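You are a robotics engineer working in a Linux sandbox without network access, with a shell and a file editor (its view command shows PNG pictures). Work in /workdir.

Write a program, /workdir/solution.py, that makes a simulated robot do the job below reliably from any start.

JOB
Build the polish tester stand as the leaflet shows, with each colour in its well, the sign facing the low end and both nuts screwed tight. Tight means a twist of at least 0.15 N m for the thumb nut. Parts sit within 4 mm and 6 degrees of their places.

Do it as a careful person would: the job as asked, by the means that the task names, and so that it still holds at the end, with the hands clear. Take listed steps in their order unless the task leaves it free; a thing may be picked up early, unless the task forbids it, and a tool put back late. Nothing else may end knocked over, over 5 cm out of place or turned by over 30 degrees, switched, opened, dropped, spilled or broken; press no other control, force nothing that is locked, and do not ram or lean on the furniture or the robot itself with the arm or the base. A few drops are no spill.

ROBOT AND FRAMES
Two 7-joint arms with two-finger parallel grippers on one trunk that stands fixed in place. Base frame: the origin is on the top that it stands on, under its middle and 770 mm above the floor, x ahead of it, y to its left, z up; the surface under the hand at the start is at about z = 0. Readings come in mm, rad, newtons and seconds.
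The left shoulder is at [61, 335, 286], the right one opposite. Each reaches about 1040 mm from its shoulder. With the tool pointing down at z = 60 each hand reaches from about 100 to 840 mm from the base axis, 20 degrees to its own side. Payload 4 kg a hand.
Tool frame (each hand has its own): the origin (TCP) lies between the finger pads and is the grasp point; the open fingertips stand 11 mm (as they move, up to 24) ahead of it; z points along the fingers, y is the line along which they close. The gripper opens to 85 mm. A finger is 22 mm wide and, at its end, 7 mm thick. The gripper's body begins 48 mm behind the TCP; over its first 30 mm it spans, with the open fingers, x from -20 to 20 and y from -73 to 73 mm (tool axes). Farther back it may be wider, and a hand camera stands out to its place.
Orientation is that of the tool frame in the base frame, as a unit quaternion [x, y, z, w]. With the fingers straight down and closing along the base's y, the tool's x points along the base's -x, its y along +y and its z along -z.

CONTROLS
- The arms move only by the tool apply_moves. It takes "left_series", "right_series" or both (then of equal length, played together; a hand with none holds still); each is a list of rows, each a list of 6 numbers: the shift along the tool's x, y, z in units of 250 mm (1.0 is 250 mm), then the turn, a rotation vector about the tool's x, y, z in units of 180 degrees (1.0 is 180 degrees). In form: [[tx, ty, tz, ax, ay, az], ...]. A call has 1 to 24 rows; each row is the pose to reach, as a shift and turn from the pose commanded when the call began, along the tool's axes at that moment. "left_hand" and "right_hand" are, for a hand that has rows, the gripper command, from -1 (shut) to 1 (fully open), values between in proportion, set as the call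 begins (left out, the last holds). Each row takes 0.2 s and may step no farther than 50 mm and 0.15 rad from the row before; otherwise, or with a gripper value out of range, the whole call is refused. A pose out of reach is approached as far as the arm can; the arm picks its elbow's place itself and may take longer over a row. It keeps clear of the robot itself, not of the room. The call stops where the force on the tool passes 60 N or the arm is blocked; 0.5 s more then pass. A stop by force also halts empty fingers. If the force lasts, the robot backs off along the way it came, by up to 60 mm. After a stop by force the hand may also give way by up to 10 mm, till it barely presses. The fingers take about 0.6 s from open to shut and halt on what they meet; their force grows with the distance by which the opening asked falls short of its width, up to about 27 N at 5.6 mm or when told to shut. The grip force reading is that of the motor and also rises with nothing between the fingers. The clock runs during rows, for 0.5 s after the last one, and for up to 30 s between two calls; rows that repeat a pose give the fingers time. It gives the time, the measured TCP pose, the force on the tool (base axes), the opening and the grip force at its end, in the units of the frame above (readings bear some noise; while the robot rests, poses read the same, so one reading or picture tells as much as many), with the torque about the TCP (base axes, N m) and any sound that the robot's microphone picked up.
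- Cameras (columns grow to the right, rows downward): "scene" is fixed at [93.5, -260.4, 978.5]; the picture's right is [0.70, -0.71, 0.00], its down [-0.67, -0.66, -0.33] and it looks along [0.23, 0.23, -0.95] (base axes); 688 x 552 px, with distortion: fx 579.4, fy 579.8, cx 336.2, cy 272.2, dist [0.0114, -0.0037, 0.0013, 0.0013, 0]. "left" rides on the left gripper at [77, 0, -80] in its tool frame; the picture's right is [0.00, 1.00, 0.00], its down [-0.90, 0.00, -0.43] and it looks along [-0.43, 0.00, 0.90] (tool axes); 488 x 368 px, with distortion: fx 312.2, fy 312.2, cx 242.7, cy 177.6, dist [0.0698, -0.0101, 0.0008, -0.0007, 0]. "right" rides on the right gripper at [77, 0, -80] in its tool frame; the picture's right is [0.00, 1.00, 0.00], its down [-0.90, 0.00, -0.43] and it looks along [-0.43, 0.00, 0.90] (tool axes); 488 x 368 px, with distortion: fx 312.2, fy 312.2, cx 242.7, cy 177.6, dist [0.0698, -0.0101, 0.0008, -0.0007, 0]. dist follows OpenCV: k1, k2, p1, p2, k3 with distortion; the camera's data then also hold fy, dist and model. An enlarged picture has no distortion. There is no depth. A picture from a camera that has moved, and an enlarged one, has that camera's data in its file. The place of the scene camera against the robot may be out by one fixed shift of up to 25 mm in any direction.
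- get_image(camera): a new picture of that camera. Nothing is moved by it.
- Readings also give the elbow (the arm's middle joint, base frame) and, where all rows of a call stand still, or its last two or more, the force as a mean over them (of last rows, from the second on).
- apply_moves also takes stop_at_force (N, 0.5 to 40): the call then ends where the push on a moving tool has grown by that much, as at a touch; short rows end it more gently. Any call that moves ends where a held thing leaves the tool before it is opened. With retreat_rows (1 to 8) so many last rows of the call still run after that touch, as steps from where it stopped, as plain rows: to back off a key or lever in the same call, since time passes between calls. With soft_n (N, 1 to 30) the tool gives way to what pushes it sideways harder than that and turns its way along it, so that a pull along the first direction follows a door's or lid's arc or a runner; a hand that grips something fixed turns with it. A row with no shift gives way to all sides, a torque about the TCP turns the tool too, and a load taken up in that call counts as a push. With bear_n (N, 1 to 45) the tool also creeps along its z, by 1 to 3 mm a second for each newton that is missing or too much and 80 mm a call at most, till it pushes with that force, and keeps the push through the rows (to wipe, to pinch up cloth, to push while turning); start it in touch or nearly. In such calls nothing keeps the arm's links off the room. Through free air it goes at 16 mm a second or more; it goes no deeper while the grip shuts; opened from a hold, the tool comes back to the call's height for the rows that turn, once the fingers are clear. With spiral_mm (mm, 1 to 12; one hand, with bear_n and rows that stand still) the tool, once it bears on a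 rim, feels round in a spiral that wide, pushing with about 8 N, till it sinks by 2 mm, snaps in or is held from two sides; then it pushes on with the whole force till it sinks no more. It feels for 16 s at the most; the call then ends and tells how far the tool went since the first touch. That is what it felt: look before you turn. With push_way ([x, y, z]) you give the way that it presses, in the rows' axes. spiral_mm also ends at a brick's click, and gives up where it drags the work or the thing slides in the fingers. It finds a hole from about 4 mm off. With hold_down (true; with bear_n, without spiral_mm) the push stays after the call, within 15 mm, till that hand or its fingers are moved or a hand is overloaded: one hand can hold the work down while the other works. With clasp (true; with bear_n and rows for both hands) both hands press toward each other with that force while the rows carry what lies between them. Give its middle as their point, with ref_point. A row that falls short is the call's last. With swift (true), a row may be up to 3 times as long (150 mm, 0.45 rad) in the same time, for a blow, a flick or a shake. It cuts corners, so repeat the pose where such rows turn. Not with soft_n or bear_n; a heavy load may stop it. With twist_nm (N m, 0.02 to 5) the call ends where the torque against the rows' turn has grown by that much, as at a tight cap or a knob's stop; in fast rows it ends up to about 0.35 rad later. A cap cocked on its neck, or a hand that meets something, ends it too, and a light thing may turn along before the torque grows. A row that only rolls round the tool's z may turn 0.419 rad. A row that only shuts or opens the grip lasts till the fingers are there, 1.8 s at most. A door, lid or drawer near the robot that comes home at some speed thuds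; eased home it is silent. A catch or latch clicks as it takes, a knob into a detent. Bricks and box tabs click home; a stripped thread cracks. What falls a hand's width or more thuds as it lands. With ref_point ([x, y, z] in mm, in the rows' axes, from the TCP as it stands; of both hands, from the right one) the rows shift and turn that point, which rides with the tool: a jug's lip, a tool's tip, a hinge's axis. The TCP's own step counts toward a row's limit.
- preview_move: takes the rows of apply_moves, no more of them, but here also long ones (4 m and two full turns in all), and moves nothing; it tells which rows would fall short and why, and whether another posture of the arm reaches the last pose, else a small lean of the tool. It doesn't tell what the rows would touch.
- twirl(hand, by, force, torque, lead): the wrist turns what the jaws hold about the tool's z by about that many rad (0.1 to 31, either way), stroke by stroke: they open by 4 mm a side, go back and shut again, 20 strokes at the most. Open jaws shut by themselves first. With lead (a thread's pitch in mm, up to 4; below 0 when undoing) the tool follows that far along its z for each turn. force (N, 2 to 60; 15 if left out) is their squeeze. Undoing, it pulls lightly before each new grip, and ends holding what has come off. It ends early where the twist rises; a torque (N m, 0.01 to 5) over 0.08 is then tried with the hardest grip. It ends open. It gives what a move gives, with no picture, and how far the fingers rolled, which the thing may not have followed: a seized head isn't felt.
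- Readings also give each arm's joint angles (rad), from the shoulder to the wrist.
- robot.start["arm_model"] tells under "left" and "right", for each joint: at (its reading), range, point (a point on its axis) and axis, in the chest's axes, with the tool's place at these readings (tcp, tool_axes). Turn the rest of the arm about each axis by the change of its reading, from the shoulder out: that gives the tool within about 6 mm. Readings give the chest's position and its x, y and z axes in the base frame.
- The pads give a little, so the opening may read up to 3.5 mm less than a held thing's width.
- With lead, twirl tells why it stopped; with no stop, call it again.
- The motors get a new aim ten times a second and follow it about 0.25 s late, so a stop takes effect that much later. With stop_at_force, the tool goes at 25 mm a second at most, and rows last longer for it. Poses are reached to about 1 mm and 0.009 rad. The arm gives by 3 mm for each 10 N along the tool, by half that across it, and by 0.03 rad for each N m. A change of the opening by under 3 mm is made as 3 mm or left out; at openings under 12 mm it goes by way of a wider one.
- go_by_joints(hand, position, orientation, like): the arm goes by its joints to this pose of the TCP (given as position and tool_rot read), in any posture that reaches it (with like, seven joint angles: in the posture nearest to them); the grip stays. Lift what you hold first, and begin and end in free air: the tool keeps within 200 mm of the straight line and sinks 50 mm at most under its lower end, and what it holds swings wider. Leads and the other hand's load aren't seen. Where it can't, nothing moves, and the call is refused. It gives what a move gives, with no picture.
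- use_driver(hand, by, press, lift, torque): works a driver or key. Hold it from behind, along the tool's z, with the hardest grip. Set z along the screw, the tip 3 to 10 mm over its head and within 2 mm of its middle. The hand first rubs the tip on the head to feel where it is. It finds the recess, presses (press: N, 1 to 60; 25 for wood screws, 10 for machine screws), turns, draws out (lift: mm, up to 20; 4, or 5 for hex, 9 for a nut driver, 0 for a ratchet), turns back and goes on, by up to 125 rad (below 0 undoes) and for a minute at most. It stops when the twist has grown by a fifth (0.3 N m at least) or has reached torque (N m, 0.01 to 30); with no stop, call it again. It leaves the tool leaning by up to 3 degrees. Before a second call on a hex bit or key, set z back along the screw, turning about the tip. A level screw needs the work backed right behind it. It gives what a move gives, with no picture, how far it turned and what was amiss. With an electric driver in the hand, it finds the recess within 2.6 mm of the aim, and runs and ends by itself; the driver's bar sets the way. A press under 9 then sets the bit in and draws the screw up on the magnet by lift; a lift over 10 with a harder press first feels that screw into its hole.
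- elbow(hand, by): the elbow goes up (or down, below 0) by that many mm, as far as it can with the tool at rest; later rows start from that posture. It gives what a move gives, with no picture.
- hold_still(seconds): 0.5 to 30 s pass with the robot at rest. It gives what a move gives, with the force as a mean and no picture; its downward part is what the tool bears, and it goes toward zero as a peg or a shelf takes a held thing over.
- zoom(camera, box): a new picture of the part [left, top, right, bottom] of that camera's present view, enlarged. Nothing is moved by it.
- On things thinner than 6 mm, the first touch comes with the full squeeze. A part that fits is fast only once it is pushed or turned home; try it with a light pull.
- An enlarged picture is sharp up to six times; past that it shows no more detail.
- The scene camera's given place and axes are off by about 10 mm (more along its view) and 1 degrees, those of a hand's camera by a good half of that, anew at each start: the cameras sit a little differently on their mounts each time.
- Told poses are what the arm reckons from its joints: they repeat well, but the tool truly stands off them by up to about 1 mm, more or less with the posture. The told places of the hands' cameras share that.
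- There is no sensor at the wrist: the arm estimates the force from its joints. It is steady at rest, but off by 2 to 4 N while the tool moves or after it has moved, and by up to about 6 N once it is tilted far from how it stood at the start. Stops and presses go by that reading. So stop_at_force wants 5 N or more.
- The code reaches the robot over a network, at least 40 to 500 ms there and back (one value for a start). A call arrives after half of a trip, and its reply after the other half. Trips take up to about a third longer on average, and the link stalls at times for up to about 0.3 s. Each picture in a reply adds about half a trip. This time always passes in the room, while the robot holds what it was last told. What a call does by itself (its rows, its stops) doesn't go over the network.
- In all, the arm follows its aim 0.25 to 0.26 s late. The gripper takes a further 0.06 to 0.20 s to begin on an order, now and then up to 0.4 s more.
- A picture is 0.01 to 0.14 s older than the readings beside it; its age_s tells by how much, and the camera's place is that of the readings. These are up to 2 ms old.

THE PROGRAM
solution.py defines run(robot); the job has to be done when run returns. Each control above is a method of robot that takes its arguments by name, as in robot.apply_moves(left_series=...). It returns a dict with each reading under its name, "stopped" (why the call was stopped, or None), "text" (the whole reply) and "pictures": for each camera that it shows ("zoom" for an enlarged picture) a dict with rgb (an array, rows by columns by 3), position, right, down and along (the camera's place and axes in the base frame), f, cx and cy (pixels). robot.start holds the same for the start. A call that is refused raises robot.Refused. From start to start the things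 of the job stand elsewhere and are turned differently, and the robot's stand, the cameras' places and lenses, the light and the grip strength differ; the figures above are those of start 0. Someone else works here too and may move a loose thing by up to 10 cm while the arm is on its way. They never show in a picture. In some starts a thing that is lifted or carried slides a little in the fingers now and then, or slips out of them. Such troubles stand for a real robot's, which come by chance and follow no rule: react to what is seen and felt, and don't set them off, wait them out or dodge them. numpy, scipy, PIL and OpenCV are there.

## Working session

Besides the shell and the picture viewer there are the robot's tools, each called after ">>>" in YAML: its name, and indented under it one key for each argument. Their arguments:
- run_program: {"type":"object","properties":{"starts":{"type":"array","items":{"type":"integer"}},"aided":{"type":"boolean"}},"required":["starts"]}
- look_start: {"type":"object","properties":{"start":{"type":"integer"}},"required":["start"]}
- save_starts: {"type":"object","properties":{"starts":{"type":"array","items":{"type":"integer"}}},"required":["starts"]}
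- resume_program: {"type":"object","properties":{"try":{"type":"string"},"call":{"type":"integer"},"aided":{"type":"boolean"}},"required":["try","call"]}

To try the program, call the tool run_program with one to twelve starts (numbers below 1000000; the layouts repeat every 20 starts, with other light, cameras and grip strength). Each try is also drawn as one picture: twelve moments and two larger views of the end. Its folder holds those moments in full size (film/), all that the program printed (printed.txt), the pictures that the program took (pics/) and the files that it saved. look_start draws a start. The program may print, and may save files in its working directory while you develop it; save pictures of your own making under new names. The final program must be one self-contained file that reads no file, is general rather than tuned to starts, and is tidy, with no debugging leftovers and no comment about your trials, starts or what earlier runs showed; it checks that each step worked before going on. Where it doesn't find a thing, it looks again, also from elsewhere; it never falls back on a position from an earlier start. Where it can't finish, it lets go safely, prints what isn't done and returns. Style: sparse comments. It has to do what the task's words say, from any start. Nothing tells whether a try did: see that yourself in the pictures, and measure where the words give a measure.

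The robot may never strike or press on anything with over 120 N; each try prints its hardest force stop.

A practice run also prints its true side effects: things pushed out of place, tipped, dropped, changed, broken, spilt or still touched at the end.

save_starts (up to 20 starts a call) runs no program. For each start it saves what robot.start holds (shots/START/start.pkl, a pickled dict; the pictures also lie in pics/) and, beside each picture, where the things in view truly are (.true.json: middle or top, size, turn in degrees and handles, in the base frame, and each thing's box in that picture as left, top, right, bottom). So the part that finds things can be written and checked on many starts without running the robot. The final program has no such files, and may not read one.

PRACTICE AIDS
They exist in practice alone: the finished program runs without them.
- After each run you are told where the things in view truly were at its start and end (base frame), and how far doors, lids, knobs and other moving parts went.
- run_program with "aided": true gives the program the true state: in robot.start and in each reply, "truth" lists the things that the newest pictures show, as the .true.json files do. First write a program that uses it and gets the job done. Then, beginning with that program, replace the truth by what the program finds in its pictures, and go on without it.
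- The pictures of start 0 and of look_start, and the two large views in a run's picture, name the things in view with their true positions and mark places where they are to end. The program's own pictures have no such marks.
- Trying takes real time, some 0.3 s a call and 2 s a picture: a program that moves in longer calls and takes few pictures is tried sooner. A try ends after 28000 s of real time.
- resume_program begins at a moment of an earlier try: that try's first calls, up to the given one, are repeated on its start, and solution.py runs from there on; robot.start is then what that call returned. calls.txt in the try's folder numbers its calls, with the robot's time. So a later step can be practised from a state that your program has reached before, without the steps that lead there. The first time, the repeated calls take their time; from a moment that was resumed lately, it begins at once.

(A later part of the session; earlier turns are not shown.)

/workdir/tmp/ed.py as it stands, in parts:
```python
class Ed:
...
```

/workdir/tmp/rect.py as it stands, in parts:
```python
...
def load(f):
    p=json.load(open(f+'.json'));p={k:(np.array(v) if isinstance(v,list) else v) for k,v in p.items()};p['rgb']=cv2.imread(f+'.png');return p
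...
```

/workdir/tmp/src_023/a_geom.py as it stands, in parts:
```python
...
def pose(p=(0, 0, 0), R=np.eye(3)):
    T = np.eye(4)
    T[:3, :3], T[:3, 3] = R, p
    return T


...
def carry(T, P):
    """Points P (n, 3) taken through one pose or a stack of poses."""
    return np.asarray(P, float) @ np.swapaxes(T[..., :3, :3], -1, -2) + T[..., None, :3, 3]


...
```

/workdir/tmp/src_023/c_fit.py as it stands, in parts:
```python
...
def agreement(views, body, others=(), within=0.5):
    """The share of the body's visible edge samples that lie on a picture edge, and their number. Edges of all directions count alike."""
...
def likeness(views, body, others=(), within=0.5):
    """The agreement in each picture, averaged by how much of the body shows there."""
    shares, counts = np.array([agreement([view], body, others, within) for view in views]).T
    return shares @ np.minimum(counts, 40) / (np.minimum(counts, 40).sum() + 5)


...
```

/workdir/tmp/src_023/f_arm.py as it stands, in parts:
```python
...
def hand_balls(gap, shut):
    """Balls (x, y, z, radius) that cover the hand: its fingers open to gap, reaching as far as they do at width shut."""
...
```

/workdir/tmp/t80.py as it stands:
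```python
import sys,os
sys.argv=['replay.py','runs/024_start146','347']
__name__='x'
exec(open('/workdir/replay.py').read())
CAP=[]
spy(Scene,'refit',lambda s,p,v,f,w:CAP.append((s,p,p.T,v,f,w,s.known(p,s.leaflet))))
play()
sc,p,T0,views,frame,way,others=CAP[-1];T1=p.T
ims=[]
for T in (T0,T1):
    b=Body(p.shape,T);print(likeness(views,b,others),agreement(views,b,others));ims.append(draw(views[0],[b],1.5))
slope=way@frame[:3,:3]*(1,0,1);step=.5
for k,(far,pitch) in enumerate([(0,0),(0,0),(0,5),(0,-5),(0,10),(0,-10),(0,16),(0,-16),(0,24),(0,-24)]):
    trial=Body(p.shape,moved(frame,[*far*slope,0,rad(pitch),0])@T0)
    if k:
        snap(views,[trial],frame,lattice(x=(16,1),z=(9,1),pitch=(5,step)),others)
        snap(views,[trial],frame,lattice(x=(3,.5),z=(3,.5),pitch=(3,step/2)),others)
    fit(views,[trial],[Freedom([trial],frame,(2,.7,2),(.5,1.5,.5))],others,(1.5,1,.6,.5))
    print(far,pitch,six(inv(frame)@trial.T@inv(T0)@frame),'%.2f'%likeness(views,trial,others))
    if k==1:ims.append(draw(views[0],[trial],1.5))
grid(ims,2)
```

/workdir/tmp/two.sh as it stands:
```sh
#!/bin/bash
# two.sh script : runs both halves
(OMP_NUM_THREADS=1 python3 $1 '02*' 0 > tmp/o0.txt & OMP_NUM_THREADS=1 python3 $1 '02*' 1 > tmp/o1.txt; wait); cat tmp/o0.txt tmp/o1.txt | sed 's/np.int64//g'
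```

View /workdir/tmp/a.png

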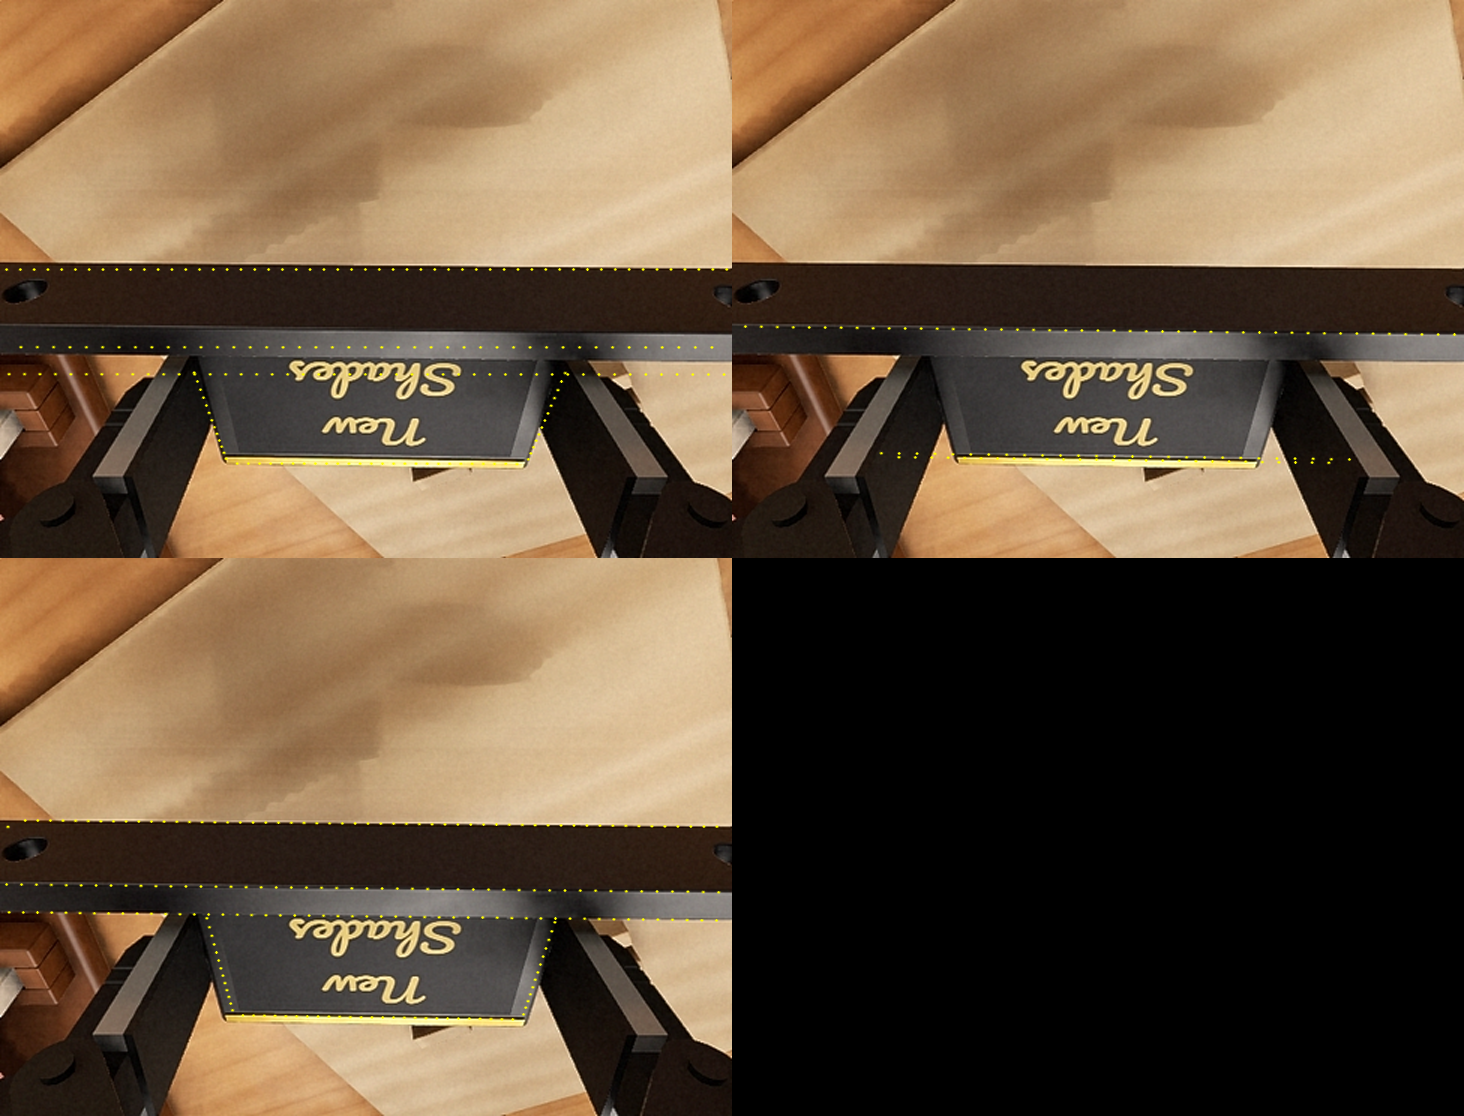

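```bash
cd /workdir; awk '/===== tray/{f=1} /===== red/{f=0} f' runs/024_start148/log.txt | grep -v -E "^\S+ \S+ (stand|line_up|load) " | cut -c1-330; grep -l caps.pkl tmp/*.py
```

```text
[100 186s] ===== tray
[100 186s] plan tray right w44 (0.0 0.0 23.5 | 180.0 -0.0 0.0) tilts [1. 0.] True
[102 194s] go_by_joints 
[102 194s] park left [212.5 332.3 281. ] ()
[104 197s] plan tray right w44 (0.0 0.0 23.5 | 180.0 -0.0 0.0) tilts [1. 0.] True
[107 208s] go_by_joints 
[107 208s] park left [-13.8 165.6 392.5] [ 1.  -0.1  0. ]
[109 211s] study 0.95 (0.1 0.0 0.4 | -0.4 -0.1 -0.0) [276.6 300.   16.7] 1.00
[111 215s] feel False to go 0.5 F [-0.7 -0.4  0.7]  q3 0.24
[112 216s] grip 0 -> 44.0
[117 229s] park right [ 286.  -192.4  264.6] ()
[120 241s] go_by_joints 
[120 241s] park left [488.8 282.2 291. ] [ 1.  -0.1  0. ]
[124 248s]    part vs seat (0.9 0.4 69.3 | -0.6 0.2 -0.2)
[125 251s] feel False to go 0.3 F [0.3 0.2 0.8] (-0.1 -0.4 38.0 | -0.2 0.2 0.3) q3 0.28
[126 257s] feel True to go 3.5 F [-1.4 -0.4  0.7] (0.6 0.0 0.5 | -0.1 0.1 0.3) q3 0.26
[128 257s]    part vs seat (-0.6 0.7 0.8 | 0.0 0.4 0.5)
[129 259s] grip 58 -> 57.9
[132 260s] refit tray 0.85 (0.0 -0.8 0.7 | -0.4 -0.0 0.3) ['0.92', '0.89'] ['0.92', '0.85']
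[132 260s] checkpoint 4
[132 260s] ===== tray
[132 260s] plan tray right w44 (0.0 0.0 26.5 | 180.0 -0.0 0.0) tilts [3. 0.] True
[134 265s] plan tray right w44 (0.0 0.0 23.5 | 180.0 -0.0 0.0) tilts [1. 0.] True
[135 268s] park left [445.6 379.3 335.9] [ 1.  -0.1  0. ]
[136 270s] park left [369.  416.6 326.7] ()
[138 275s] study 0.96 (0.5 -0.4 0.6 | -0.3 0.2 0.2) [175.5 285.9  16.7] 1.00
[140 277s] apply_moves right hand out of reach, approached as far as the arm can: row 2 (row 2: the arm would meet the robot's body; short by 5.0 mm and 0.0 rad)
[140 277s] feel True to go 27.4 F [-0.6  0.2  0.4]  q3 0.16
[140 277s] SETBACK <run_path>.Setback: the fingers met something
[142 280s] sidestep left [ -0.5 -40.   -0.5]
[143 281s] sidestep right [40.3 -0.7 -0.5]
[143 281s] plan tray right w44 (0.0 0.0 23.5 | 180.0 -0.0 0.0) tilts [1. 0.] True
[144 283s] park left [403.  467.1 495.3] ()
[146 287s] plan tray right w44 (0.0 0.0 23.5 | 180.0 -0.0 0.0) tilts [1. 0.] True
[147 290s] park left [369.4 415.6 325.9] [ 1.  -0.1  0. ]
[148 291s] park left [369.4 416.6 326.2] ()
[150 296s] study 0.95 (0.3 0.2 0.2 | -0.0 -0.1 -0.0) [175.5 285.9  16.8] 1.00
[151 297s] apply_moves right hand out of reach, approached as far as the arm can: row 1 (row 1: the arm would meet the robot's body; short by 10.0 mm and 0.0 rad)
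[152 299s] SETBACK <run_path>.Setback: the right arm stopped: it fell short
[154 301s] sidestep left [ -0.6 -27.8  28.7]
[155 302s] sidestep right [40.7 -0.1  0. ]
[155 302s] plan tray right w44 (0.0 0.0 23.5 | 0.0 180.0 0.0) tilts [1. 0.] True
[156 304s] park left [402.8 467.1 496.3] ()
[158 310s] plan tray right w44 (0.0 0.0 23.5 | 0.0 180.0 0.0) tilts [1. 0.] True
[159 312s] park left [400.3 333.7 253.2] [ 1.  -0.1  0. ]
[160 314s] park left [401.4 333.3 253.6] ()
[162 319s] study 0.94 (1.0 -0.1 0.3 | -0.1 -0.1 0.2) [175.5 286.1  16.8] 1.00
[163 321s] apply_moves right hand out of reach, approached as far as the arm can: row 1 (row 1: the arm would meet the robot's body; short by 10.0 mm and 0.0 rad)
[164 322s] SETBACK <run_path>.Setback: the right arm stopped: it fell short
[166 324s] sidestep left [  0.  -28.1  28.8]
[167 325s] sidestep right [40.9  0.1  0.6]
[167 325s] plan tray right w44 (0.0 0.0 26.5 | 0.0 180.0 0.0) tilts [1. 0.] True
[168 328s] park left [402.8 467.8 495.6] ()
[170 331s] plan tray right w44 (0.0 0.0 26.5 | 0.0 180.0 0.0) tilts [1. 0.] True
[171 334s] park left [400.8 333.6 253.3] [ 1.  -0.1  0. ]
[172 335s] park left [401.  333.6 253.5] ()
[174 339s] study 0.95 (0.1 0.3 0.2 | -0.0 0.0 0.2) [175.7 285.9  16.9] 1.00
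[176 342s] apply_moves right hand out of reach, approached as far as the arm can: row 1 (row 1: the arm would meet the robot's body; short by 4.0 mm and 0.0 rad)
[176 342s] feel True to go 30.5 F [ 0.3  0.  -0.1]  q3 -0.26
[176 342s] SETBACK <run_path>.Setback: the fingers met something
[178 344s] sidestep left [  0.2 -28.8  28.7]
[179 346s] sidestep right [40.3 -0.3 -0.2]
[179 346s] plan tray right w44 (0.0 0.0 23.5 | 0.0 180.0 0.0) tilts [1. 0.] True
[180 348s] park left [296.6 486.5 496. ] ()
[182 352s] plan tray right w44 (0.0 0.0 23.5 | 0.0 180.0 0.0) tilts [1. 0.] True
[183 354s] park left [434.3 298.8 266.4] [ 1.  -0.1  0. ]
[184 356s] park left [434.4 299.2 266.7] ()
[186 360s] study 0.96 (0.4 -0.1 0.1 | -0.1 -0.4 -0.2) [175.7 285.9  16.8] 1.00
[187 361s] apply_moves right hand out of reach, approached as far as the arm can: row 1 (row 1: the arm would meet the robot's body; short by 9.0 mm and 0.017 rad)
[188 362s] SETBACK <run_path>.Setback: the right arm stopped: it fell short
[190 364s] sidestep left [-27.5   0.1  28.4]
[191 366s] sidestep right [40.9 -0.2 -0.5]
[191 366s] plan tray right w44 (0.0 0.0 23.5 | 180.0 -0.0 0.0) tilts [1. 0.] True
[192 368s] park left [378.  417.7 546.6] ()
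[194 373s] plan tray right w44 (0.0 0.0 23.5 | 180.0 -0.0 0.0) tilts [1. 0.] True
[196 380s] go_by_joints 
[196 380s] park left [ 81.8 481.2 375.8] [ 1.  -0.1  0. ]
[198 386s] go_by_joints 
[198 386s] park left [463.3 291.5 254.3] ()
[200 391s] study 0.95 (0.8 -0.3 0.2 | -0.2 -0.1 0.2) [175.8 286.1  16.8] 1.00
[201 392s] apply_moves right hand out of reach, approached as far as the arm can: row 1 (row 1: the arm would meet the robot's body; short by 10.0 mm and 0.0 rad)
[202 393s] SETBACK <run_path>.Setback: the right arm stopped: it fell short
[204 396s] sidestep left [-28.6   0.3  27.4]
[205 397s] sidestep right [41.1 -0.7  0.2]
[205 397s] plan tray right w44 (0.0 0.0 23.5 | 0.0 180.0 0.0) tilts [1. 0.] True
[206 399s] park left [369.  416.9 325.8] ()
[208 404s] plan tray right w44 (0.0 0.0 23.5 | 0.0 180.0 0.0) tilts [1. 0.] True
[209 406s] park left [369.1 416.8 325.8] [ 1.  -0.1  0. ]
[210 407s] park left [369.1 416.8 325.8] ()
[212 412s] study 0.96 (0.4 0.3 -0.0 | 0.0 -0.1 0.1) [175.4 285.8  16.7] 1.00
[213 413s] apply_moves right hand out of reach, approached as far as the arm can: row 1 (row 1: the arm would meet the robot's body; short by 11.0 mm and 0.0 rad)
[214 414s] SETBACK <run_path>.Setback: the right arm stopped: it fell short
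[216 417s] sidestep left [  0.1 -28.8  28.1]
[217 418s] sidestep right [40.4 -0.3  0.7]
[217 418s] plan tray right w44 (0.0 0.0 26.5 | 180.0 -0.0 0.0) tilts [1. 0.] True
[218 420s] park left [276.6 476.7 505.7] ()
[220 424s] plan tray right w44 (0.0 0.0 26.5 | 180.0 -0.0 0.0) tilts [1. 0.] True
[221 426s] park left [434.2 297.8 266.8] [ 1.  -0.1  0. ]
[222 428s] park left [434.2 298.2 267.1] ()
[224 432s] study 0.92 (0.2 0.4 0.0 | -0.1 -0.2 -0.1) [175.4 286.   16.6] 1.00
[225 433s] apply_moves right hand out of reach, approached as far as the arm can: row 1 (row 1: the arm would meet the robot's body; short by 9.0 mm and 0.0 rad)
[226 434s] SETBACK <run_path>.Setback: the right arm stopped: it fell short
[228 436s] sidestep left [-28.8  -0.1  29. ]
[229 438s] sidestep right [39.8 -0.3 -0.2]
[229 438s] plan tray right w44 (-22.0 0.0 26.5 | 180.0 -0.0 0.0) tilts [1. 0.] True
[230 440s] park left [276.6 477.  506.2] ()
[232 444s] plan tray right w44 (-22.0 0.0 26.5 | 180.0 -0.0 0.0) tilts [1. 0.] True
[234 451s] go_by_joints 
[234 451s] park left [ 81.9 482.1 376.9] [ 1.  -0.1  0. ]
[236 456s] go_by_joints 
[236 456s] park left [445.7 378.4 337.7] ()
[238 461s] study 0.93 (0.5 -0.1 0.2 | -0.1 0.0 0.1) [175.7 286.   16.7] 1.00
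[240 464s] feel False to go 0.6 F [ 1.1 -1.3  0.1]  q3 -0.17
[241 466s] grip 0 -> 44.0
[244 473s] go_by_joints 
[244 473s] park left [342.3 427.4 320.4] ()
[247 479s] park left [487.1 282.2 288.4] [ 1. -0.  0.]
[250 480s]    part vs seat (0.3 0.0 51.5 | -0.9 0.1 -0.4)
[251 484s] feel False to go 0.3 F [0.7 0.  1.1] (0.2 -0.2 18.0 | 0.1 -0.1 0.1) q3 -0.15
[252 487s] feel True to go 7.3 F [ 0.8 -0.7 -1.2] (-0.1 -1.0 4.1 | -0.3 0.3 -0.5) q3 -0.16
[254 495s] wiggle True 2 [-0.3  0.3 -1.6] [ 1.5 -0.1  3.4]
[255 497s] feel True to go 4.2 F [ 1.1  0.6 -1.2] (0.6 -1.2 1.3 | 0.1 -0.1 -0.1) q3 -0.14
[257 497s]    part vs seat (-0.6 0.2 0.6 | -0.1 -0.1 0.0)
[258 499s] grip 58 -> 58.4
[261 500s] refit tray 0.78 (0.9 -0.7 0.5 | -0.1 -0.1 -0.0) ['0.87', '0.80'] ['0.94', '0.91']
[261 500s] checkpoint 5
tmp/caps.py
tmp/t74.py
```

```bash
cd /workdir; cat tmp/t77.py; cat tmp/caps.py; cat > tmp/t81.py <<'E'
import sys,glob,pickle,numpy as np
from scipy.spatial.transform import Rotation
def items(f):
    f=open(f,'rb')
    while True:
        try:yield pickle.load(f)
        except EOFError:return
for d in sorted(glob.glob('runs/02[0-4]_*')):
    it=items(d+'/rec.pkl');st=next(it)[0];out=[]
    P=np.array(st['arm_model']['left']['point'],float);L=np.linalg.norm(P[5]-st['arm_model']['left']['tcp'])
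    for n,name,k,r in it:
        if name!='apply_moves':continue
        for h,s,o in (('left',1,'right'),('right',-1,'left')):
            if h+'_series' not in k:continue
            R=Rotation.from_quat(r[h+'_tool_rot']).as_matrix();w=np.array(r[h+'_position'])-L*R[:,2]
            v=w-(60,-330*s,286);bad='would meet' in r['text']
            if (np.linalg.norm(v)<175) or bad:out.append('%d %s %s v=%s |%.0f| q1o=%.2f'%(n,h[0],'BAD' if bad else 'ok',v.round().astype(int),np.linalg.norm(v),r[o+'_joint angles'][0]))
    if out:print(d,L);print('\n'.join('   '+o for o in out[:22]))
E
python3 tmp/t81.py
```

```text
import sys,pickle,numpy as np
f=open(sys.argv[1]+'/rec.pkl','rb');pickle.load(f);a,b=int(sys.argv[2]),int(sys.argv[3])
while True:
    try:n,name,k,r=pickle.load(f)
    except EOFError:break
    if a<=n<=b and 'left_position' in r:
        print(n,name,*[(h[0],r[h+'_position'],'el',r[h+'_elbow'],r[h+'_joint angles']) for h in ('left','right')])
# caps.py DIR : saves the inputs of refit/study calls
import sys,os
os.environ['old']='1';sys.argv=sys.argv[:2];__name__='x'
exec(open('replay.py').read())
CAP=[]
class Last(dict):
    def __setitem__(s,k,v):s.clear();dict.__setitem__(s,k,v)
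VIEWS=Last()
NAMES={id(v):k for k,v in list(globals().items()) if isinstance(v,Shape)}
def sh(s):
    if id(s) in NAMES:return NAMES[id(s)]
    return ('boxes',s.boxes)
def B(b):return (sh(b.shape),b.T,b.colour,b.name)
def V(v):return dict(rgb=cv2.imencode('.png',v.rgb)[1],f=v.f,centre=v.centre,T=v.T,told=v.told,blinds=[B(b) for b in v.blinds],wood=v.wood)
def pre(s,p,v,f,w):return p.T
def cap(c,r,s,p,v,f,w):
    a=[a for a in Dev.job.arms if a.held is p]
    CAP.append(dict(kind='load' if a else 'verify',n=Dev.n,part=B(p),T0=c,frame=f,views=[V(w) for w in v],others=[B(b) for b in s.known(p,s.leaflet)],r=r))
spy(Scene,'refit',pre,cap)
def pre2(s,p,v):return p.T
def cap2(c,r,s,p,v):CAP.append(dict(kind='study',n=Dev.n,part=B(p),T0=c,views=[V(w) for w in v],others=[B(b) for b in s.known(p,s.leaflet)],r=r,boards=[b.T for b in s.boards]))
spy(Scene,'study',pre2,cap2)
play()
pickle.dump(CAP,open(d+'/caps.pkl','wb'));print(d,len(CAP),Dev.n)
runs/020_start103 309.50008077543373
   183 l ok v=[155 -26  49] |165| q1o=-1.21
   184 l ok v=[155 -26  49] |164| q1o=-1.21
runs/020_start104 309.50008077543373
   112 l ok v=[ 92 105  82] |161| q1o=-0.27
   114 l ok v=[ 92 108  74] |159| q1o=-0.27
   115 l ok v=[ 92 119  45] |157| q1o=-0.27
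   116 l ok v=[ 92 119  45] |157| q1o=-0.27
   117 l ok v=[ 93 119  75] |169| q1o=-0.27
runs/020_start105 309.50016155084637
   627 l BAD v=[140 249 390] |483| q1o=1.09
   667 r BAD v=[ 90  -9 261] |276| q1o=-0.33
runs/020_start113 309.50012924068386
   334 l BAD v=[223  95 298] |385| q1o=0.51
runs/021_start100 309.50008077543373
   110 r ok v=[117 -91  86] |172| q1o=-0.44
   111 r ok v=[116 -91  55] |158| q1o=-0.44
   112 r ok v=[120 -91  56] |160| q1o=-0.44
   113 r ok v=[120 -90  86] |173| q1o=-0.44
runs/021_start115 309.50012924068386
   265 l ok v=[119  27 100] |158| q1o=-1.09
   266 l ok v=[119  27 101] |158| q1o=-1.09
   516 l ok v=[ 48 102  42] |121| q1o=-1.73
   518 l ok v=[ 47 101  39] |118| q1o=-1.73
   519 l ok v=[ 47 101  17] |113| q1o=-1.73
   520 l ok v=[ 47 101  17] |113| q1o=-1.73
   521 l ok v=[ 29 112  51] |126| q1o=-1.73
runs/021_start117 309.50003231017604
   146 r ok v=[127 -72  86] |169| q1o=-1.15
   147 r ok v=[128 -72  56] |157| q1o=-1.15
   148 r ok v=[128 -72  56] |157| q1o=-1.15
   149 r ok v=[128 -72  86] |170| q1o=-1.15
   196 l ok v=[ 65 128  95] |172| q1o=-0.67
   198 l ok v=[ 57 130  87] |167| q1o=-0.67
   199 l ok v=[ 56 130  57] |152| q1o=-0.67
   200 l ok v=[ 56 130  57] |152| q1o=-0.67
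   201 l ok v=[ 57 130  87] |167| q1o=-0.67
   487 l BAD v=[116  20 277] |301| q1o=-0.47
   496 l ok v=[113  25  81] |141| q1o=-0.14
   498 l ok v=[110  32 105] |155| q1o=-0.14
runs/021_start118 309.50008077543373
   207 l ok v=[135  18  91] |164| q1o=-0.73
   208 l ok v=[134  19  92] |163| q1o=-0.73
runs/022_start120 309.5002100160838
   110 r ok v=[116 -89  84] |169| q1o=-0.10
   111 r ok v=[116 -92  54] |157| q1o=-0.10
   112 r ok v=[116 -92  55] |158| q1o=-0.10
   113 r ok v=[116 -92  85] |171| q1o=-0.10
   583 l ok v=[ 54 149 -56] |168| q1o=-0.21
   584 l ok v=[ 54 149 -55] |168| q1o=-0.21
   585 l ok v=[ 32 149 -43] |159| q1o=-0.21
   666 l ok v=[140  80  60] |172| q1o=0.12
   667 l ok v=[140  80  60] |172| q1o=0.12
runs/022_start128 309.5000161550884
   110 r BAD v=[150 -48 263] |307| q1o=1.92
   111 r BAD v=[147 -45 246] |290| q1o=1.92
   112 r BAD v=[147 -45 246] |290| q1o=1.92
   113 r BAD v=[147 -45 246] |290| q1o=1.92
   115 r BAD v=[147 -45 246] |290| q1o=1.92
   117 r BAD v=[147 -45 246] |290| q1o=1.92
   119 r BAD v=[147 -45 246] |290| q1o=1.92
   121 r BAD v=[147 -45 246] |290| q1o=1.92
   123 r BAD v=[147 -45 246] |290| q1o=1.92
   125 r BAD v=[147 -45 245] |289| q1o=1.92
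   127 r BAD v=[147 -45 247] |291| q1o=1.92
   129 r BAD v=[147 -45 247] |291| q1o=1.92
   131 r BAD v=[147 -45 249] |292| q1o=1.92
   133 r BAD v=[147 -45 250] |293| q1o=1.92
   135 r BAD v=[147 -46 252] |296| q1o=1.92
   137 r BAD v=[148 -46 260] |303| q1o=1.92
   139 r BAD v=[145 -45 246] |289| q1o=1.92
   141 r BAD v=[147 -44 250] |293| q1o=1.92
   143 r BAD v=[148 -49 258] |301| q1o=1.92
   145 r BAD v=[145 -46 251] |294| q1o=1.92
   147 r BAD v=[148 -44 258] |301| q1o=1.92
   149 r BAD v=[147 -43 253] |296| q1o=1.92
runs/022_start129 309.50008077543373
   179 r BAD v=[ 130 -386  204] |455| q1o=0.99
   181 r BAD v=[ 132 -383  194] |449| q1o=0.99
   182 r BAD v=[ 133 -382  194] |449| q1o=0.99
   184 r BAD v=[ 133 -382  195] |449| q1o=0.99
   186 r BAD v=[ 133 -383  197] |451| q1o=0.99
   188 r BAD v=[ 133 -383  195] |450| q1o=0.99
   190 r BAD v=[ 132 -383  196] |450| q1o=0.99
   192 r BAD v=[ 132 -382  196] |449| q1o=0.99
   280 l ok v=[118  29  99] |156| q1o=-1.38
   281 l ok v=[117  29  99] |156| q1o=-1.38
   366 l ok v=[132  26  54] |145| q1o=-1.50
   368 l ok v=[127  22  45] |137| q1o=-1.50
   369 l ok v=[123   8  19] |125| q1o=-1.50
   370 l ok v=[124   8  19] |125| q1o=-1.50
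   371 l ok v=[123   8  49] |133| q1o=-1.50
   492 l ok v=[114  -3  90] |145| q1o=-0.84
   494 l ok v=[110  -4  79] |136| q1o=-0.84
   495 l ok v=[110 -13  51] |122| q1o=-0.84
   496 l ok v=[110 -13  51] |122| q1o=-0.84
   497 l ok v=[110 -12  81] |138| q1o=-0.84
runs/022_start131 309.50008077543373
   181 l ok v=[118  38 121] |173| q1o=-0.76
   182 l ok v=[122  32  91] |155| q1o=-0.76
   183 l ok v=[121  31  91] |155| q1o=-0.76
   184 l ok v=[121  31 121] |174| q1o=-0.76
runs/022_start134 309.50008077543373
   194 l ok v=[113  35 121] |169| q1o=-0.53
   195 l ok v=[119  30  91] |153| q1o=-0.53
   196 l ok v=[119  30  91] |153| q1o=-0.53
   197 l ok v=[119  30 122] |173| q1o=-0.53
   521 l ok v=[120   1  89] |149| q1o=-1.83
   523 l ok v=[121  -4  79] |144| q1o=-1.83
   524 l ok v=[123 -12  50] |133| q1o=-1.83
   525 l ok v=[123 -11  51] |133| q1o=-1.83
   526 l ok v=[122 -11  81] |147| q1o=-1.83
runs/022_start136 309.50016155084637
   140 r ok v=[157 -29  47] |166| q1o=-0.10
   141 r ok v=[157 -29  48] |167| q1o=-0.10
   578 r ok v=[174  17  -6] |175| q1o=-0.50
runs/022_start139 309.50008077543373
   237 l ok v=[136   6  90] |163| q1o=-0.59
   238 l ok v=[136   5  91] |164| q1o=-0.59
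   326 r ok v=[ 97 -69 -51] |130| q1o=1.79
   327 r ok v=[ 98 -63 -69] |135| q1o=1.79
   329 r ok v=[106 -60 -72] |142| q1o=1.79
   330 r ok v=[130 -58 -90] |168| q1o=1.79
   331 r ok v=[129 -58 -90] |168| q1o=1.79
   332 r ok v=[129 -58 -60] |154| q1o=1.79
   382 l ok v=[159  -8  60] |170| q1o=-1.13
   383 l ok v=[159  -8  61] |170| q1o=-1.13
runs/023_start128 309.5000161550884
   113 r BAD v=[132 -45 109] |177| q1o=1.94
   125 r ok v=[121 -46  95] |161| q1o=-0.92
   127 r ok v=[118 -45  86] |153| q1o=-0.92
   128 r ok v=[118 -45  57] |139| q1o=-0.92
   129 r ok v=[118 -45  56] |138| q1o=-0.92
   130 r ok v=[119 -45  87] |154| q1o=-0.92
runs/024_start141 309.50016155084637
   378 l ok v=[151  23  53] |162| q1o=-0.64
   380 l ok v=[138  26  44] |147| q1o=-0.64
   381 l ok v=[139  40  18] |146| q1o=-0.64
   382 l ok v=[135  40  18] |142| q1o=-0.64
   383 l ok v=[135  39  48] |148| q1o=-0.64
runs/024_start142 309.5003231016084
   110 r ok v=[133 -30  96] |167| q1o=-0.52
   112 r ok v=[131 -32  85] |160| q1o=-0.52
   113 r ok v=[129 -32  56] |144| q1o=-0.52
   114 r ok v=[129 -32  56] |144| q1o=-0.52
   115 r ok v=[129 -32  86] |158| q1o=-0.52
   335 l ok v=[162  -5  62] |174| q1o=-0.60
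   336 l ok v=[162  -6  62] |174| q1o=-0.60
runs/024_start146 309.50008077543373
   348 r ok v=[  13 -152   25] |155| q1o=0.08
   349 r ok v=[   9 -153   50] |161| q1o=0.08
   350 r ok v=[  10 -153   25] |155| q1o=0.08
   351 r ok v=[  10 -153   25] |155| q1o=0.08
   352 r ok v=[  -7 -143   59] |155| q1o=0.08
runs/024_start147 309.50003231017604
   132 r ok v=[139 -13  96] |169| q1o=-0.47
   134 r ok v=[139 -12  85] |164| q1o=-0.47
   135 r ok v=[138 -15  54] |150| q1o=-0.47
   136 r ok v=[139 -15  55] |150| q1o=-0.47
   137 r ok v=[139 -15  86] |164| q1o=-0.47
runs/024_start148 309.5001453957655
   137 r ok v=[123 -49  96] |163| q1o=-0.29
   139 r ok v=[122 -47  87] |157| q1o=-0.29
   140 r BAD v=[122 -47  84] |155| q1o=-0.29
   141 r ok v=[122 -47 109] |170| q1o=-0.29
   149 r ok v=[122 -46  96] |162| q1o=-0.28
   151 r BAD v=[122 -46  96] |162| q1o=-0.28
   152 r ok v=[121 -45  96] |161| q1o=-0.28
   161 r ok v=[120 -45  98] |162| q1o=-0.32
   163 r BAD v=[121 -45  98] |162| q1o=-0.32
   164 r ok v=[121 -45  98] |162| q1o=-0.32
   173 r ok v=[121 -47  99] |163| q1o=-0.32
   175 r ok v=[120 -47  90] |157| q1o=-0.32
   176 r BAD v=[121 -47  90] |157| q1o=-0.32
   177 r ok v=[120 -47 115] |173| q1o=-0.32
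   185 r ok v=[123 -45  96] |163| q1o=-0.15
   187 r BAD v=[123 -44  96] |162| q1o=-0.15
   188 r ok v=[124 -45  96] |163| q1o=-0.15
   199 r ok v=[121 -47  96] |162| q1o=-0.28
   201 r BAD v=[121 -47  97] |162| q1o=-0.28
   202 r ok v=[121 -47  97] |162| q1o=-0.28
   211 r ok v=[119 -45  98] |161| q1o=-0.29
   213 r BAD v=[120 -45  98] |162| q1o=-0.29
runs/024_start150 309.50003231017604
   117 r ok v=[129 -48  95] |167| q1o=-0.41
   119 r ok v=[124 -45  86] |158| q1o=-0.41
   120 r ok v=[124 -44  57] |143| q1o=-0.41
   121 r ok v=[124 -44  57] |143| q1o=-0.41
   122 r ok v=[124 -44  87] |158| q1o=-0.41
   332 l ok v=[153 -32  61] |168| q1o=1.60
   333 l ok v=[153 -32  61] |168| q1o=1.60
runs/024_start159 309.50046849722213
   211 l ok v=[137   6  91] |165| q1o=-0.78
   212 l ok v=[137   4  92] |165| q1o=-0.78
   302 r ok v=[113 -72 -55] |144| q1o=1.64
   304 r ok v=[115 -62 -69] |148| q1o=1.64
   305 r ok v=[139 -62 -86] |175| q1o=1.64
   306 r ok v=[139 -62 -85] |175| q1o=1.64
   307 r ok v=[140 -63 -55] |163| q1o=1.64
   359 l ok v=[159 -12  61] |170| q1o=-0.33
   360 l ok v=[159  -9  61] |170| q1o=-0.33
```

```bash
cd /workdir; cat > tmp/t82.py <<'E'
exec(open('dev.py').read())
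def items(f):
    f=open(f,'rb')
    while True:
        try:yield pickle.load(f)
        except EOFError:return
for d in sorted(glob.glob('runs/02[0-4]_*')):
    it=items(d+'/rec.pkl');st=next(it)[0];out=[]
    for n,name,k,r in it:
        if name!='apply_moves':continue
        for h in ('left','right'):
            if h+'_series' not in k:continue
            T=pose(r[h+'_position'],Rotation.from_quat(r[h+'_tool_rot']).as_matrix());g=r[h+'_finger_gap'];B=hand_balls(float(round(g)),float(round(g)));P=carry(T,B[:,:3])
            for y in (330,-330):
                D=np.hypot(P[:,0]-60,P[:,1]-y)-B[:,3]+1e3*(P[:,2]>350);i=D.argmin();bad="robot's body" in r['text']
                if D[i]<70 or (bad and D[i]<120):out.append('%d %s %s r=%.1f z=%.0f ball %s'%(n,h[0],'BAD' if bad else 'ok',D[i],P[i,2],B[i].round().astype(int)))
    if out:print(d);print('\n'.join('   '+o for o in out[:9]+out[9:][-4:]))
E
python3 tmp/t82.py
```

```text
runs/020_start104
   207 l ok r=69.9 z=161 ball [-46  -6 -88  19]
runs/021_start115
   196 l ok r=64.6 z=285 ball [  55   25 -170   32]
   197 l ok r=62.4 z=256 ball [  55   25 -170   32]
   198 l ok r=62.5 z=255 ball [  55   25 -170   32]
   199 l ok r=62.7 z=286 ball [  55   25 -170   32]
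   262 l ok r=69.5 z=206 ball [-46   6 -88  19]
   264 l ok r=68.2 z=196 ball [-46   6 -88  19]
   265 l ok r=67.7 z=166 ball [-46   6 -88  19]
   266 l ok r=67.9 z=166 ball [-46   6 -88  19]
   267 l ok r=67.7 z=196 ball [-46   6 -88  19]
   518 l ok r=63.8 z=299 ball [   0    0 -280   48]
   519 l ok r=63.0 z=277 ball [   0    0 -280   48]
   520 l ok r=63.0 z=277 ball [   0    0 -280   48]
   521 l ok r=63.9 z=277 ball [   0    0 -240   48]
runs/021_start117
   144 r ok r=66.8 z=243 ball [  55  -25 -170   32]
   146 r ok r=65.8 z=233 ball [  55  -25 -170   32]
   147 r ok r=66.5 z=203 ball [  55  -25 -170   32]
   148 r ok r=66.7 z=203 ball [  55  -25 -170   32]
   149 r ok r=66.7 z=233 ball [  55  -25 -170   32]
runs/022_start129
   279 l ok r=67.8 z=194 ball [-46   6 -88  19]
   280 l ok r=68.2 z=164 ball [-46   6 -88  19]
   281 l ok r=68.0 z=164 ball [-46   6 -88  19]
   282 l ok r=68.9 z=193 ball [-46   6 -88  19]
   366 l ok r=66.7 z=133 ball [ -7  61 -74   8]
   368 l ok r=68.2 z=235 ball [   0    0 -200   48]
   369 l ok r=68.1 z=244 ball [   0    0 -240   48]
   370 l ok r=68.7 z=245 ball [   0    0 -240   48]
   371 l ok r=68.5 z=274 ball [   0    0 -240   48]
   494 l ok r=62.9 z=337 ball [   0    0 -280   48]
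   495 l ok r=63.0 z=342 ball [   0    0 -315   48]
   496 l ok r=63.1 z=342 ball [   0    0 -315   48]
   497 l ok r=64.2 z=339 ball [   0    0 -280   48]
runs/022_start139
   326 r ok r=67.9 z=238 ball [   0    0 -315   48]
   327 r ok r=64.4 z=221 ball [   0    0 -315   48]
   329 r ok r=70.0 z=217 ball [   0    0 -315   48]
runs/023_start128
   113 r ok r=67.6 z=166 ball [  7 -61 -79   8]
   125 r ok r=57.1 z=152 ball [  7 -61 -79   8]
   127 r ok r=56.2 z=142 ball [  7 -61 -79   8]
   128 r ok r=56.2 z=113 ball [  7 -61 -79   8]
   129 r ok r=56.1 z=108 ball [  7 -61 -75   8]
   130 r ok r=57.0 z=139 ball [  7 -61 -75   8]
runs/024_start146
   218 l ok r=68.9 z=204 ball [-46  -6 -88  19]
   219 l ok r=63.0 z=174 ball [-46  -6 -88  19]
   220 l ok r=63.5 z=175 ball [-46  -6 -88  19]
   221 l ok r=63.9 z=205 ball [-46  -6 -88  19]
runs/024_start147
   132 r ok r=68.5 z=152 ball [  7 -61 -79   8]
   134 r ok r=68.6 z=142 ball [  7 -61 -79   8]
   135 r ok r=67.8 z=111 ball [  7 -61 -79   8]
   136 r ok r=68.6 z=108 ball [  7 -61 -75   8]
   137 r ok r=68.6 z=138 ball [  7 -61 -75   8]
runs/024_start148
   137 r ok r=56.7 z=153 ball [  7 -61 -79   8]
   139 r ok r=56.3 z=144 ball [  7 -61 -79   8]
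   140 r BAD r=56.2 z=141 ball [  7 -61 -79   8]
   141 r ok r=56.4 z=166 ball [  7 -61 -79   8]
   149 r ok r=56.1 z=153 ball [  7 -61 -79   8]
   151 r BAD r=56.2 z=153 ball [  7 -61 -79   8]
   152 r ok r=56.1 z=153 ball [  7 -61 -79   8]
   153 r ok r=57.4 z=178 ball [  7 -61 -79   8]
   161 r ok r=55.9 z=154 ball [  7 -61 -79   8]
   575 l ok r=68.0 z=238 ball [  55  -25 -170   32]
   576 l ok r=68.1 z=208 ball [  55  -25 -170   32]
   577 l ok r=67.9 z=208 ball [  55  -25 -170   32]
   578 l ok r=68.3 z=239 ball [  55  -25 -170   32]
runs/024_start150
   117 r ok r=64.9 z=153 ball [  7 -61 -79   8]
   119 r ok r=63.1 z=143 ball [  7 -61 -79   8]
   120 r ok r=62.7 z=113 ball [  7 -61 -79   8]
   121 r ok r=63.0 z=109 ball [  7 -61 -75   8]
   122 r ok r=62.8 z=139 ball [  7 -61 -75   8]
runs/024_start159
   187 l ok r=63.7 z=120 ball [ -7 -48 -43   8]
   188 l ok r=64.4 z=144 ball [ -7 -58 -68   8]
   189 l ok r=64.9 z=174 ball [ -7 -58 -68   8]
   358 l ok r=66.8 z=237 ball [  55   25 -170   32]
   359 l ok r=67.6 z=207 ball [  55   25 -170   32]
   360 l ok r=67.7 z=207 ball [  55   25 -170   32]
   361 l ok r=67.9 z=237 ball [  55   25 -170   32]
```

```bash
cd /workdir; sed -i "s/'%.2f'%likeness(views,trial,others))/'%.2f'%likeness(views,trial,others),agreement(views,trial,others)[1],presence(views[0],trial,others))/" tmp/t80.py; python3 tmp/t80.py; ls runs/*/caps.pkl | wc -l
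```

```text
0.3715769875729907 (np.float64(0.4180241110196145), np.float64(195.000000001))
0.6830636130165685 (np.float64(0.7684465646436396), np.float64(99.000000001))
11Traceback (most recent call last):
  File "/workdir/tmp/t80.py", line 19, in <module>
    print(far,pitch,six(inv(frame)@trial.T@inv(T0)@frame),'%.2f'%likeness(views,trial,others),agreement(views,trial,others)[1],presence(views[0],trial,others))
                                                                                                                               ~~~~~~~~^^^^^^^^^^^^^^^^^^^^^^^
  File "/workdir/src/d_find.py", line 155, in presence
    return float(sample(odds_of(view)[colour], view.project(P[seen])).mean()) if seen.mean() > 0.45 else None
                        ~~~~~~~~~~~~~^^^^^^^^
KeyError: None
```

```bash
cd /workdir; sed -i "s/trial=Body(p.shape,moved(frame,\[\*far\*slope,0,rad(pitch),0\])@T0)/trial=Body(p.shape,moved(frame,[*far*slope,0,rad(pitch),0])@T0,p.colour)/" tmp/t80.py; python3 tmp/t80.py; ls runs/*/caps.pkl
```

```text
0.3715769875729907 (np.float64(0.4180241110196145), np.float64(195.000000001))
0.6830636130165685 (np.float64(0.7684465646436396), np.float64(99.000000001))
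0 0 (1.4 -0.4 -0.7 | -0.5 1.4 0.4) 0.47 182.000000001 0.8307426571846008
0 0 (-2.3 0.3 6.0 | -0.6 -4.0 0.3) 0.49 206.000000001 0.8458572626113892
0 5 (4.0 0.2 -5.2 | -0.6 4.7 0.3) 0.48 181.000000001 0.822090208530426
0 -5 (-2.3 0.4 6.0 | -0.7 -4.0 0.3) 0.50 200.000000001 0.8473509550094604
0 10 (4.0 0.2 -5.2 | -0.6 4.8 0.3) 0.51 181.000000001 0.8266599178314209
0 -10 (-1.2 -0.4 3.6 | -0.5 -5.2 0.4) 0.76 195.000000001 0.8355130553245544
0 16 (-4.2 -0.1 -5.4 | -0.6 24.6 0.3) 0.69 99.000000001 0.7712386250495911
0 -16 (2.4 0.1 -4.7 | -0.4 -8.3 0.4) 0.36 192.000000001 0.8415385484695435
0 24 (-4.1 -0.1 -5.3 | -0.6 24.8 0.4) 0.68 99.000000001 0.7722730040550232
0 -24 (-1.6 -0.0 5.2 | -0.3 -22.9 0.5) 0.42 216.000000001 0.8144321441650391
runs/016_start66/caps.pkl
runs/016_start77/caps.pkl
runs/016_start79/caps.pkl
runs/016_start80/caps.pkl
runs/020_start103/caps.pkl
runs/020_start104/caps.pkl
runs/020_start113/caps.pkl
runs/021_start100/caps.pkl
runs/021_start115/caps.pkl
runs/021_start117/caps.pkl
runs/021_start118/caps.pkl
```

```bash
cd /workdir; time tmp/two.sh tmp/t74.py | tail -30; python3 - <<'E'
exec(open('tmp/ed.py').read())
with Ed('src/e_scene.py') as r:
    r("""        for k, (far, pitch) in enumerate([(0, 0)] + starts):
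""","""        in_view = agreement(views, part, others)[1]
        for k, (far, pitch) in enumerate([(0, 0)] + starts):
""")
    r("""            share = likeness(views, trial, others) - doubt
""","""            share = likeness(views, trial, others) - doubt - 0.5 * max(0, 0.85 - agreement(views, trial, others)[1] / in_view)
""")
E
time tmp/two.sh tmp/t74.py | tail -30
```

```text
020_start103 102 ('BRACE', 2) slide [ 7.  0. 14.] pitch 7 was 0.76 now 0.68 err 11.9
020_start103 215 ('BOTTLE', 2) slide [12.  0. 12.] pitch 13 was 0.58 now 0.51 err 2.6
020_start103 258 ('BOTTLE', 2) slide [2. 0. 8.] pitch 3 was 0.60 now 0.58 err 2.8
020_start104 128 ('BRACE', 2) slide [1. 0. 4.] pitch 0 was 0.80 now 0.79 err 9.2
020_start104 287 ('BOTTLE', 2) slide [ 0. -0.  7.] pitch -5 was 0.58 now 0.55 err 6.1
020_start113 286 ('BOTTLE', 2) slide [ 1.  0. 23.] pitch -0 was 0.53 now 0.44 err 2.7
021_start118 312 ('BOTTLE', 2) slide [ 0. -0.  3.] pitch 0 was 0.66 now 0.61 err 5.6
{('BOTTLE', 1): ((2), 2), ('BOTTLE', 2): ((40), 45), ('BRACE', 1): ((1), 1), ('BRACE', 2): ((5), 7), ('NUT', 1): ((7), 7), ('NUT', 2): ((18), 18), ('SIDE', 2): ((17), 17), ('SIGN', 2): ((8), 8), ('TRAY', 2): ((14), 14)} 64.46952605247498
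021_start100 100 ('BRACE', 2) slide [ 8.  0. 24.] pitch -2 was 0.69 now 0.70 err 9.7
021_start115 277 ('BOTTLE', 2) slide [-0.  0. 15.] pitch 18 was 0.64 now 0.58 err 2.8
021_start117 99 ('BRACE', 2) slide [ 6.  0. 18.] pitch -0 was 0.81 now 0.71 err 7.6
021_start118 331 ('BOTTLE', 2) slide [ 1.  0. 13.] pitch 6 was 0.52 now 0.48 err 3.0
021_start118 357 ('SIGN', 2) slide [-0.  0.  9.] pitch -0 was 0.76 now 0.76 err 3.2
{('BOTTLE', 1): ((4), 4), ('BOTTLE', 2): ((44), 46), ('BRACE', 2): ((8), 10), ('NUT', 1): ((5), 5), ('NUT', 2): ((18), 18), ('SIDE', 2): ((16), 16), ('SIGN', 2): ((6), 7), ('TRAY', 2): ((14), 14)} 68.19649910926819
020_start103 102 ('BRACE', 2) slide [ 7.  0. 14.] pitch 7 was 0.76 now 0.67 err 8.1
020_start103 215 ('BOTTLE', 2) slide [12.  0. 12.] pitch 13 was 0.58 now 0.47 err 2.6
020_start103 258 ('BOTTLE', 2) slide [2. 0. 8.] pitch 3 was 0.60 now 0.58 err 2.8
020_start104 128 ('BRACE', 2) slide [1. 0. 4.] pitch 0 was 0.80 now 0.77 err 9.2
020_start104 287 ('BOTTLE', 2) slide [ 0. -0.  7.] pitch -5 was 0.58 now 0.55 err 6.1
020_start113 286 ('BOTTLE', 2) slide [ 1.  0. 23.] pitch -0 was 0.53 now 0.44 err 2.7
021_start118 312 ('BOTTLE', 2) slide [ 0. -0.  3.] pitch 0 was 0.66 now 0.61 err 5.6
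{('BOTTLE', 1): ((2), 2), ('BOTTLE', 2): ((40), 45), ('BRACE', 1): ((1), 1), ('BRACE', 2): ((5), 7), ('NUT', 1): ((7), 7), ('NUT', 2): ((18), 18), ('SIDE', 2): ((17), 17), ('SIGN', 2): ((8), 8), ('TRAY', 2): ((14), 14)} 74.80609369277954
021_start100 100 ('BRACE', 2) slide [ 8.  0. 24.] pitch -2 was 0.69 now 0.70 err 9.7
021_start115 277 ('BOTTLE', 2) slide [-0.  0. 15.] pitch 18 was 0.64 now 0.58 err 2.8
021_start117 99 ('BRACE', 2) slide [ 6.  0. 18.] pitch -0 was 0.81 now 0.70 err 7.6
021_start118 331 ('BOTTLE', 2) slide [ 1.  0. 13.] pitch 6 was 0.52 now 0.48 err 3.0
021_start118 357 ('SIGN', 2) slide [-0.  0.  9.] pitch -0 was 0.76 now 0.76 err 3.2
{('BOTTLE', 1): ((4), 4), ('BOTTLE', 2): ((44), 46), ('BRACE', 2): ((8), 10), ('NUT', 1): ((5), 5), ('NUT', 2): ((18), 18), ('SIDE', 2): ((16), 16), ('SIGN', 2): ((6), 7), ('TRAY', 2): ((14), 14)} 76.11821937561035
real	1m8.802s
user	2m10.406s
sys	0m2.034s

real	1m16.763s
user	2m28.759s
sys	0m2.254s
```

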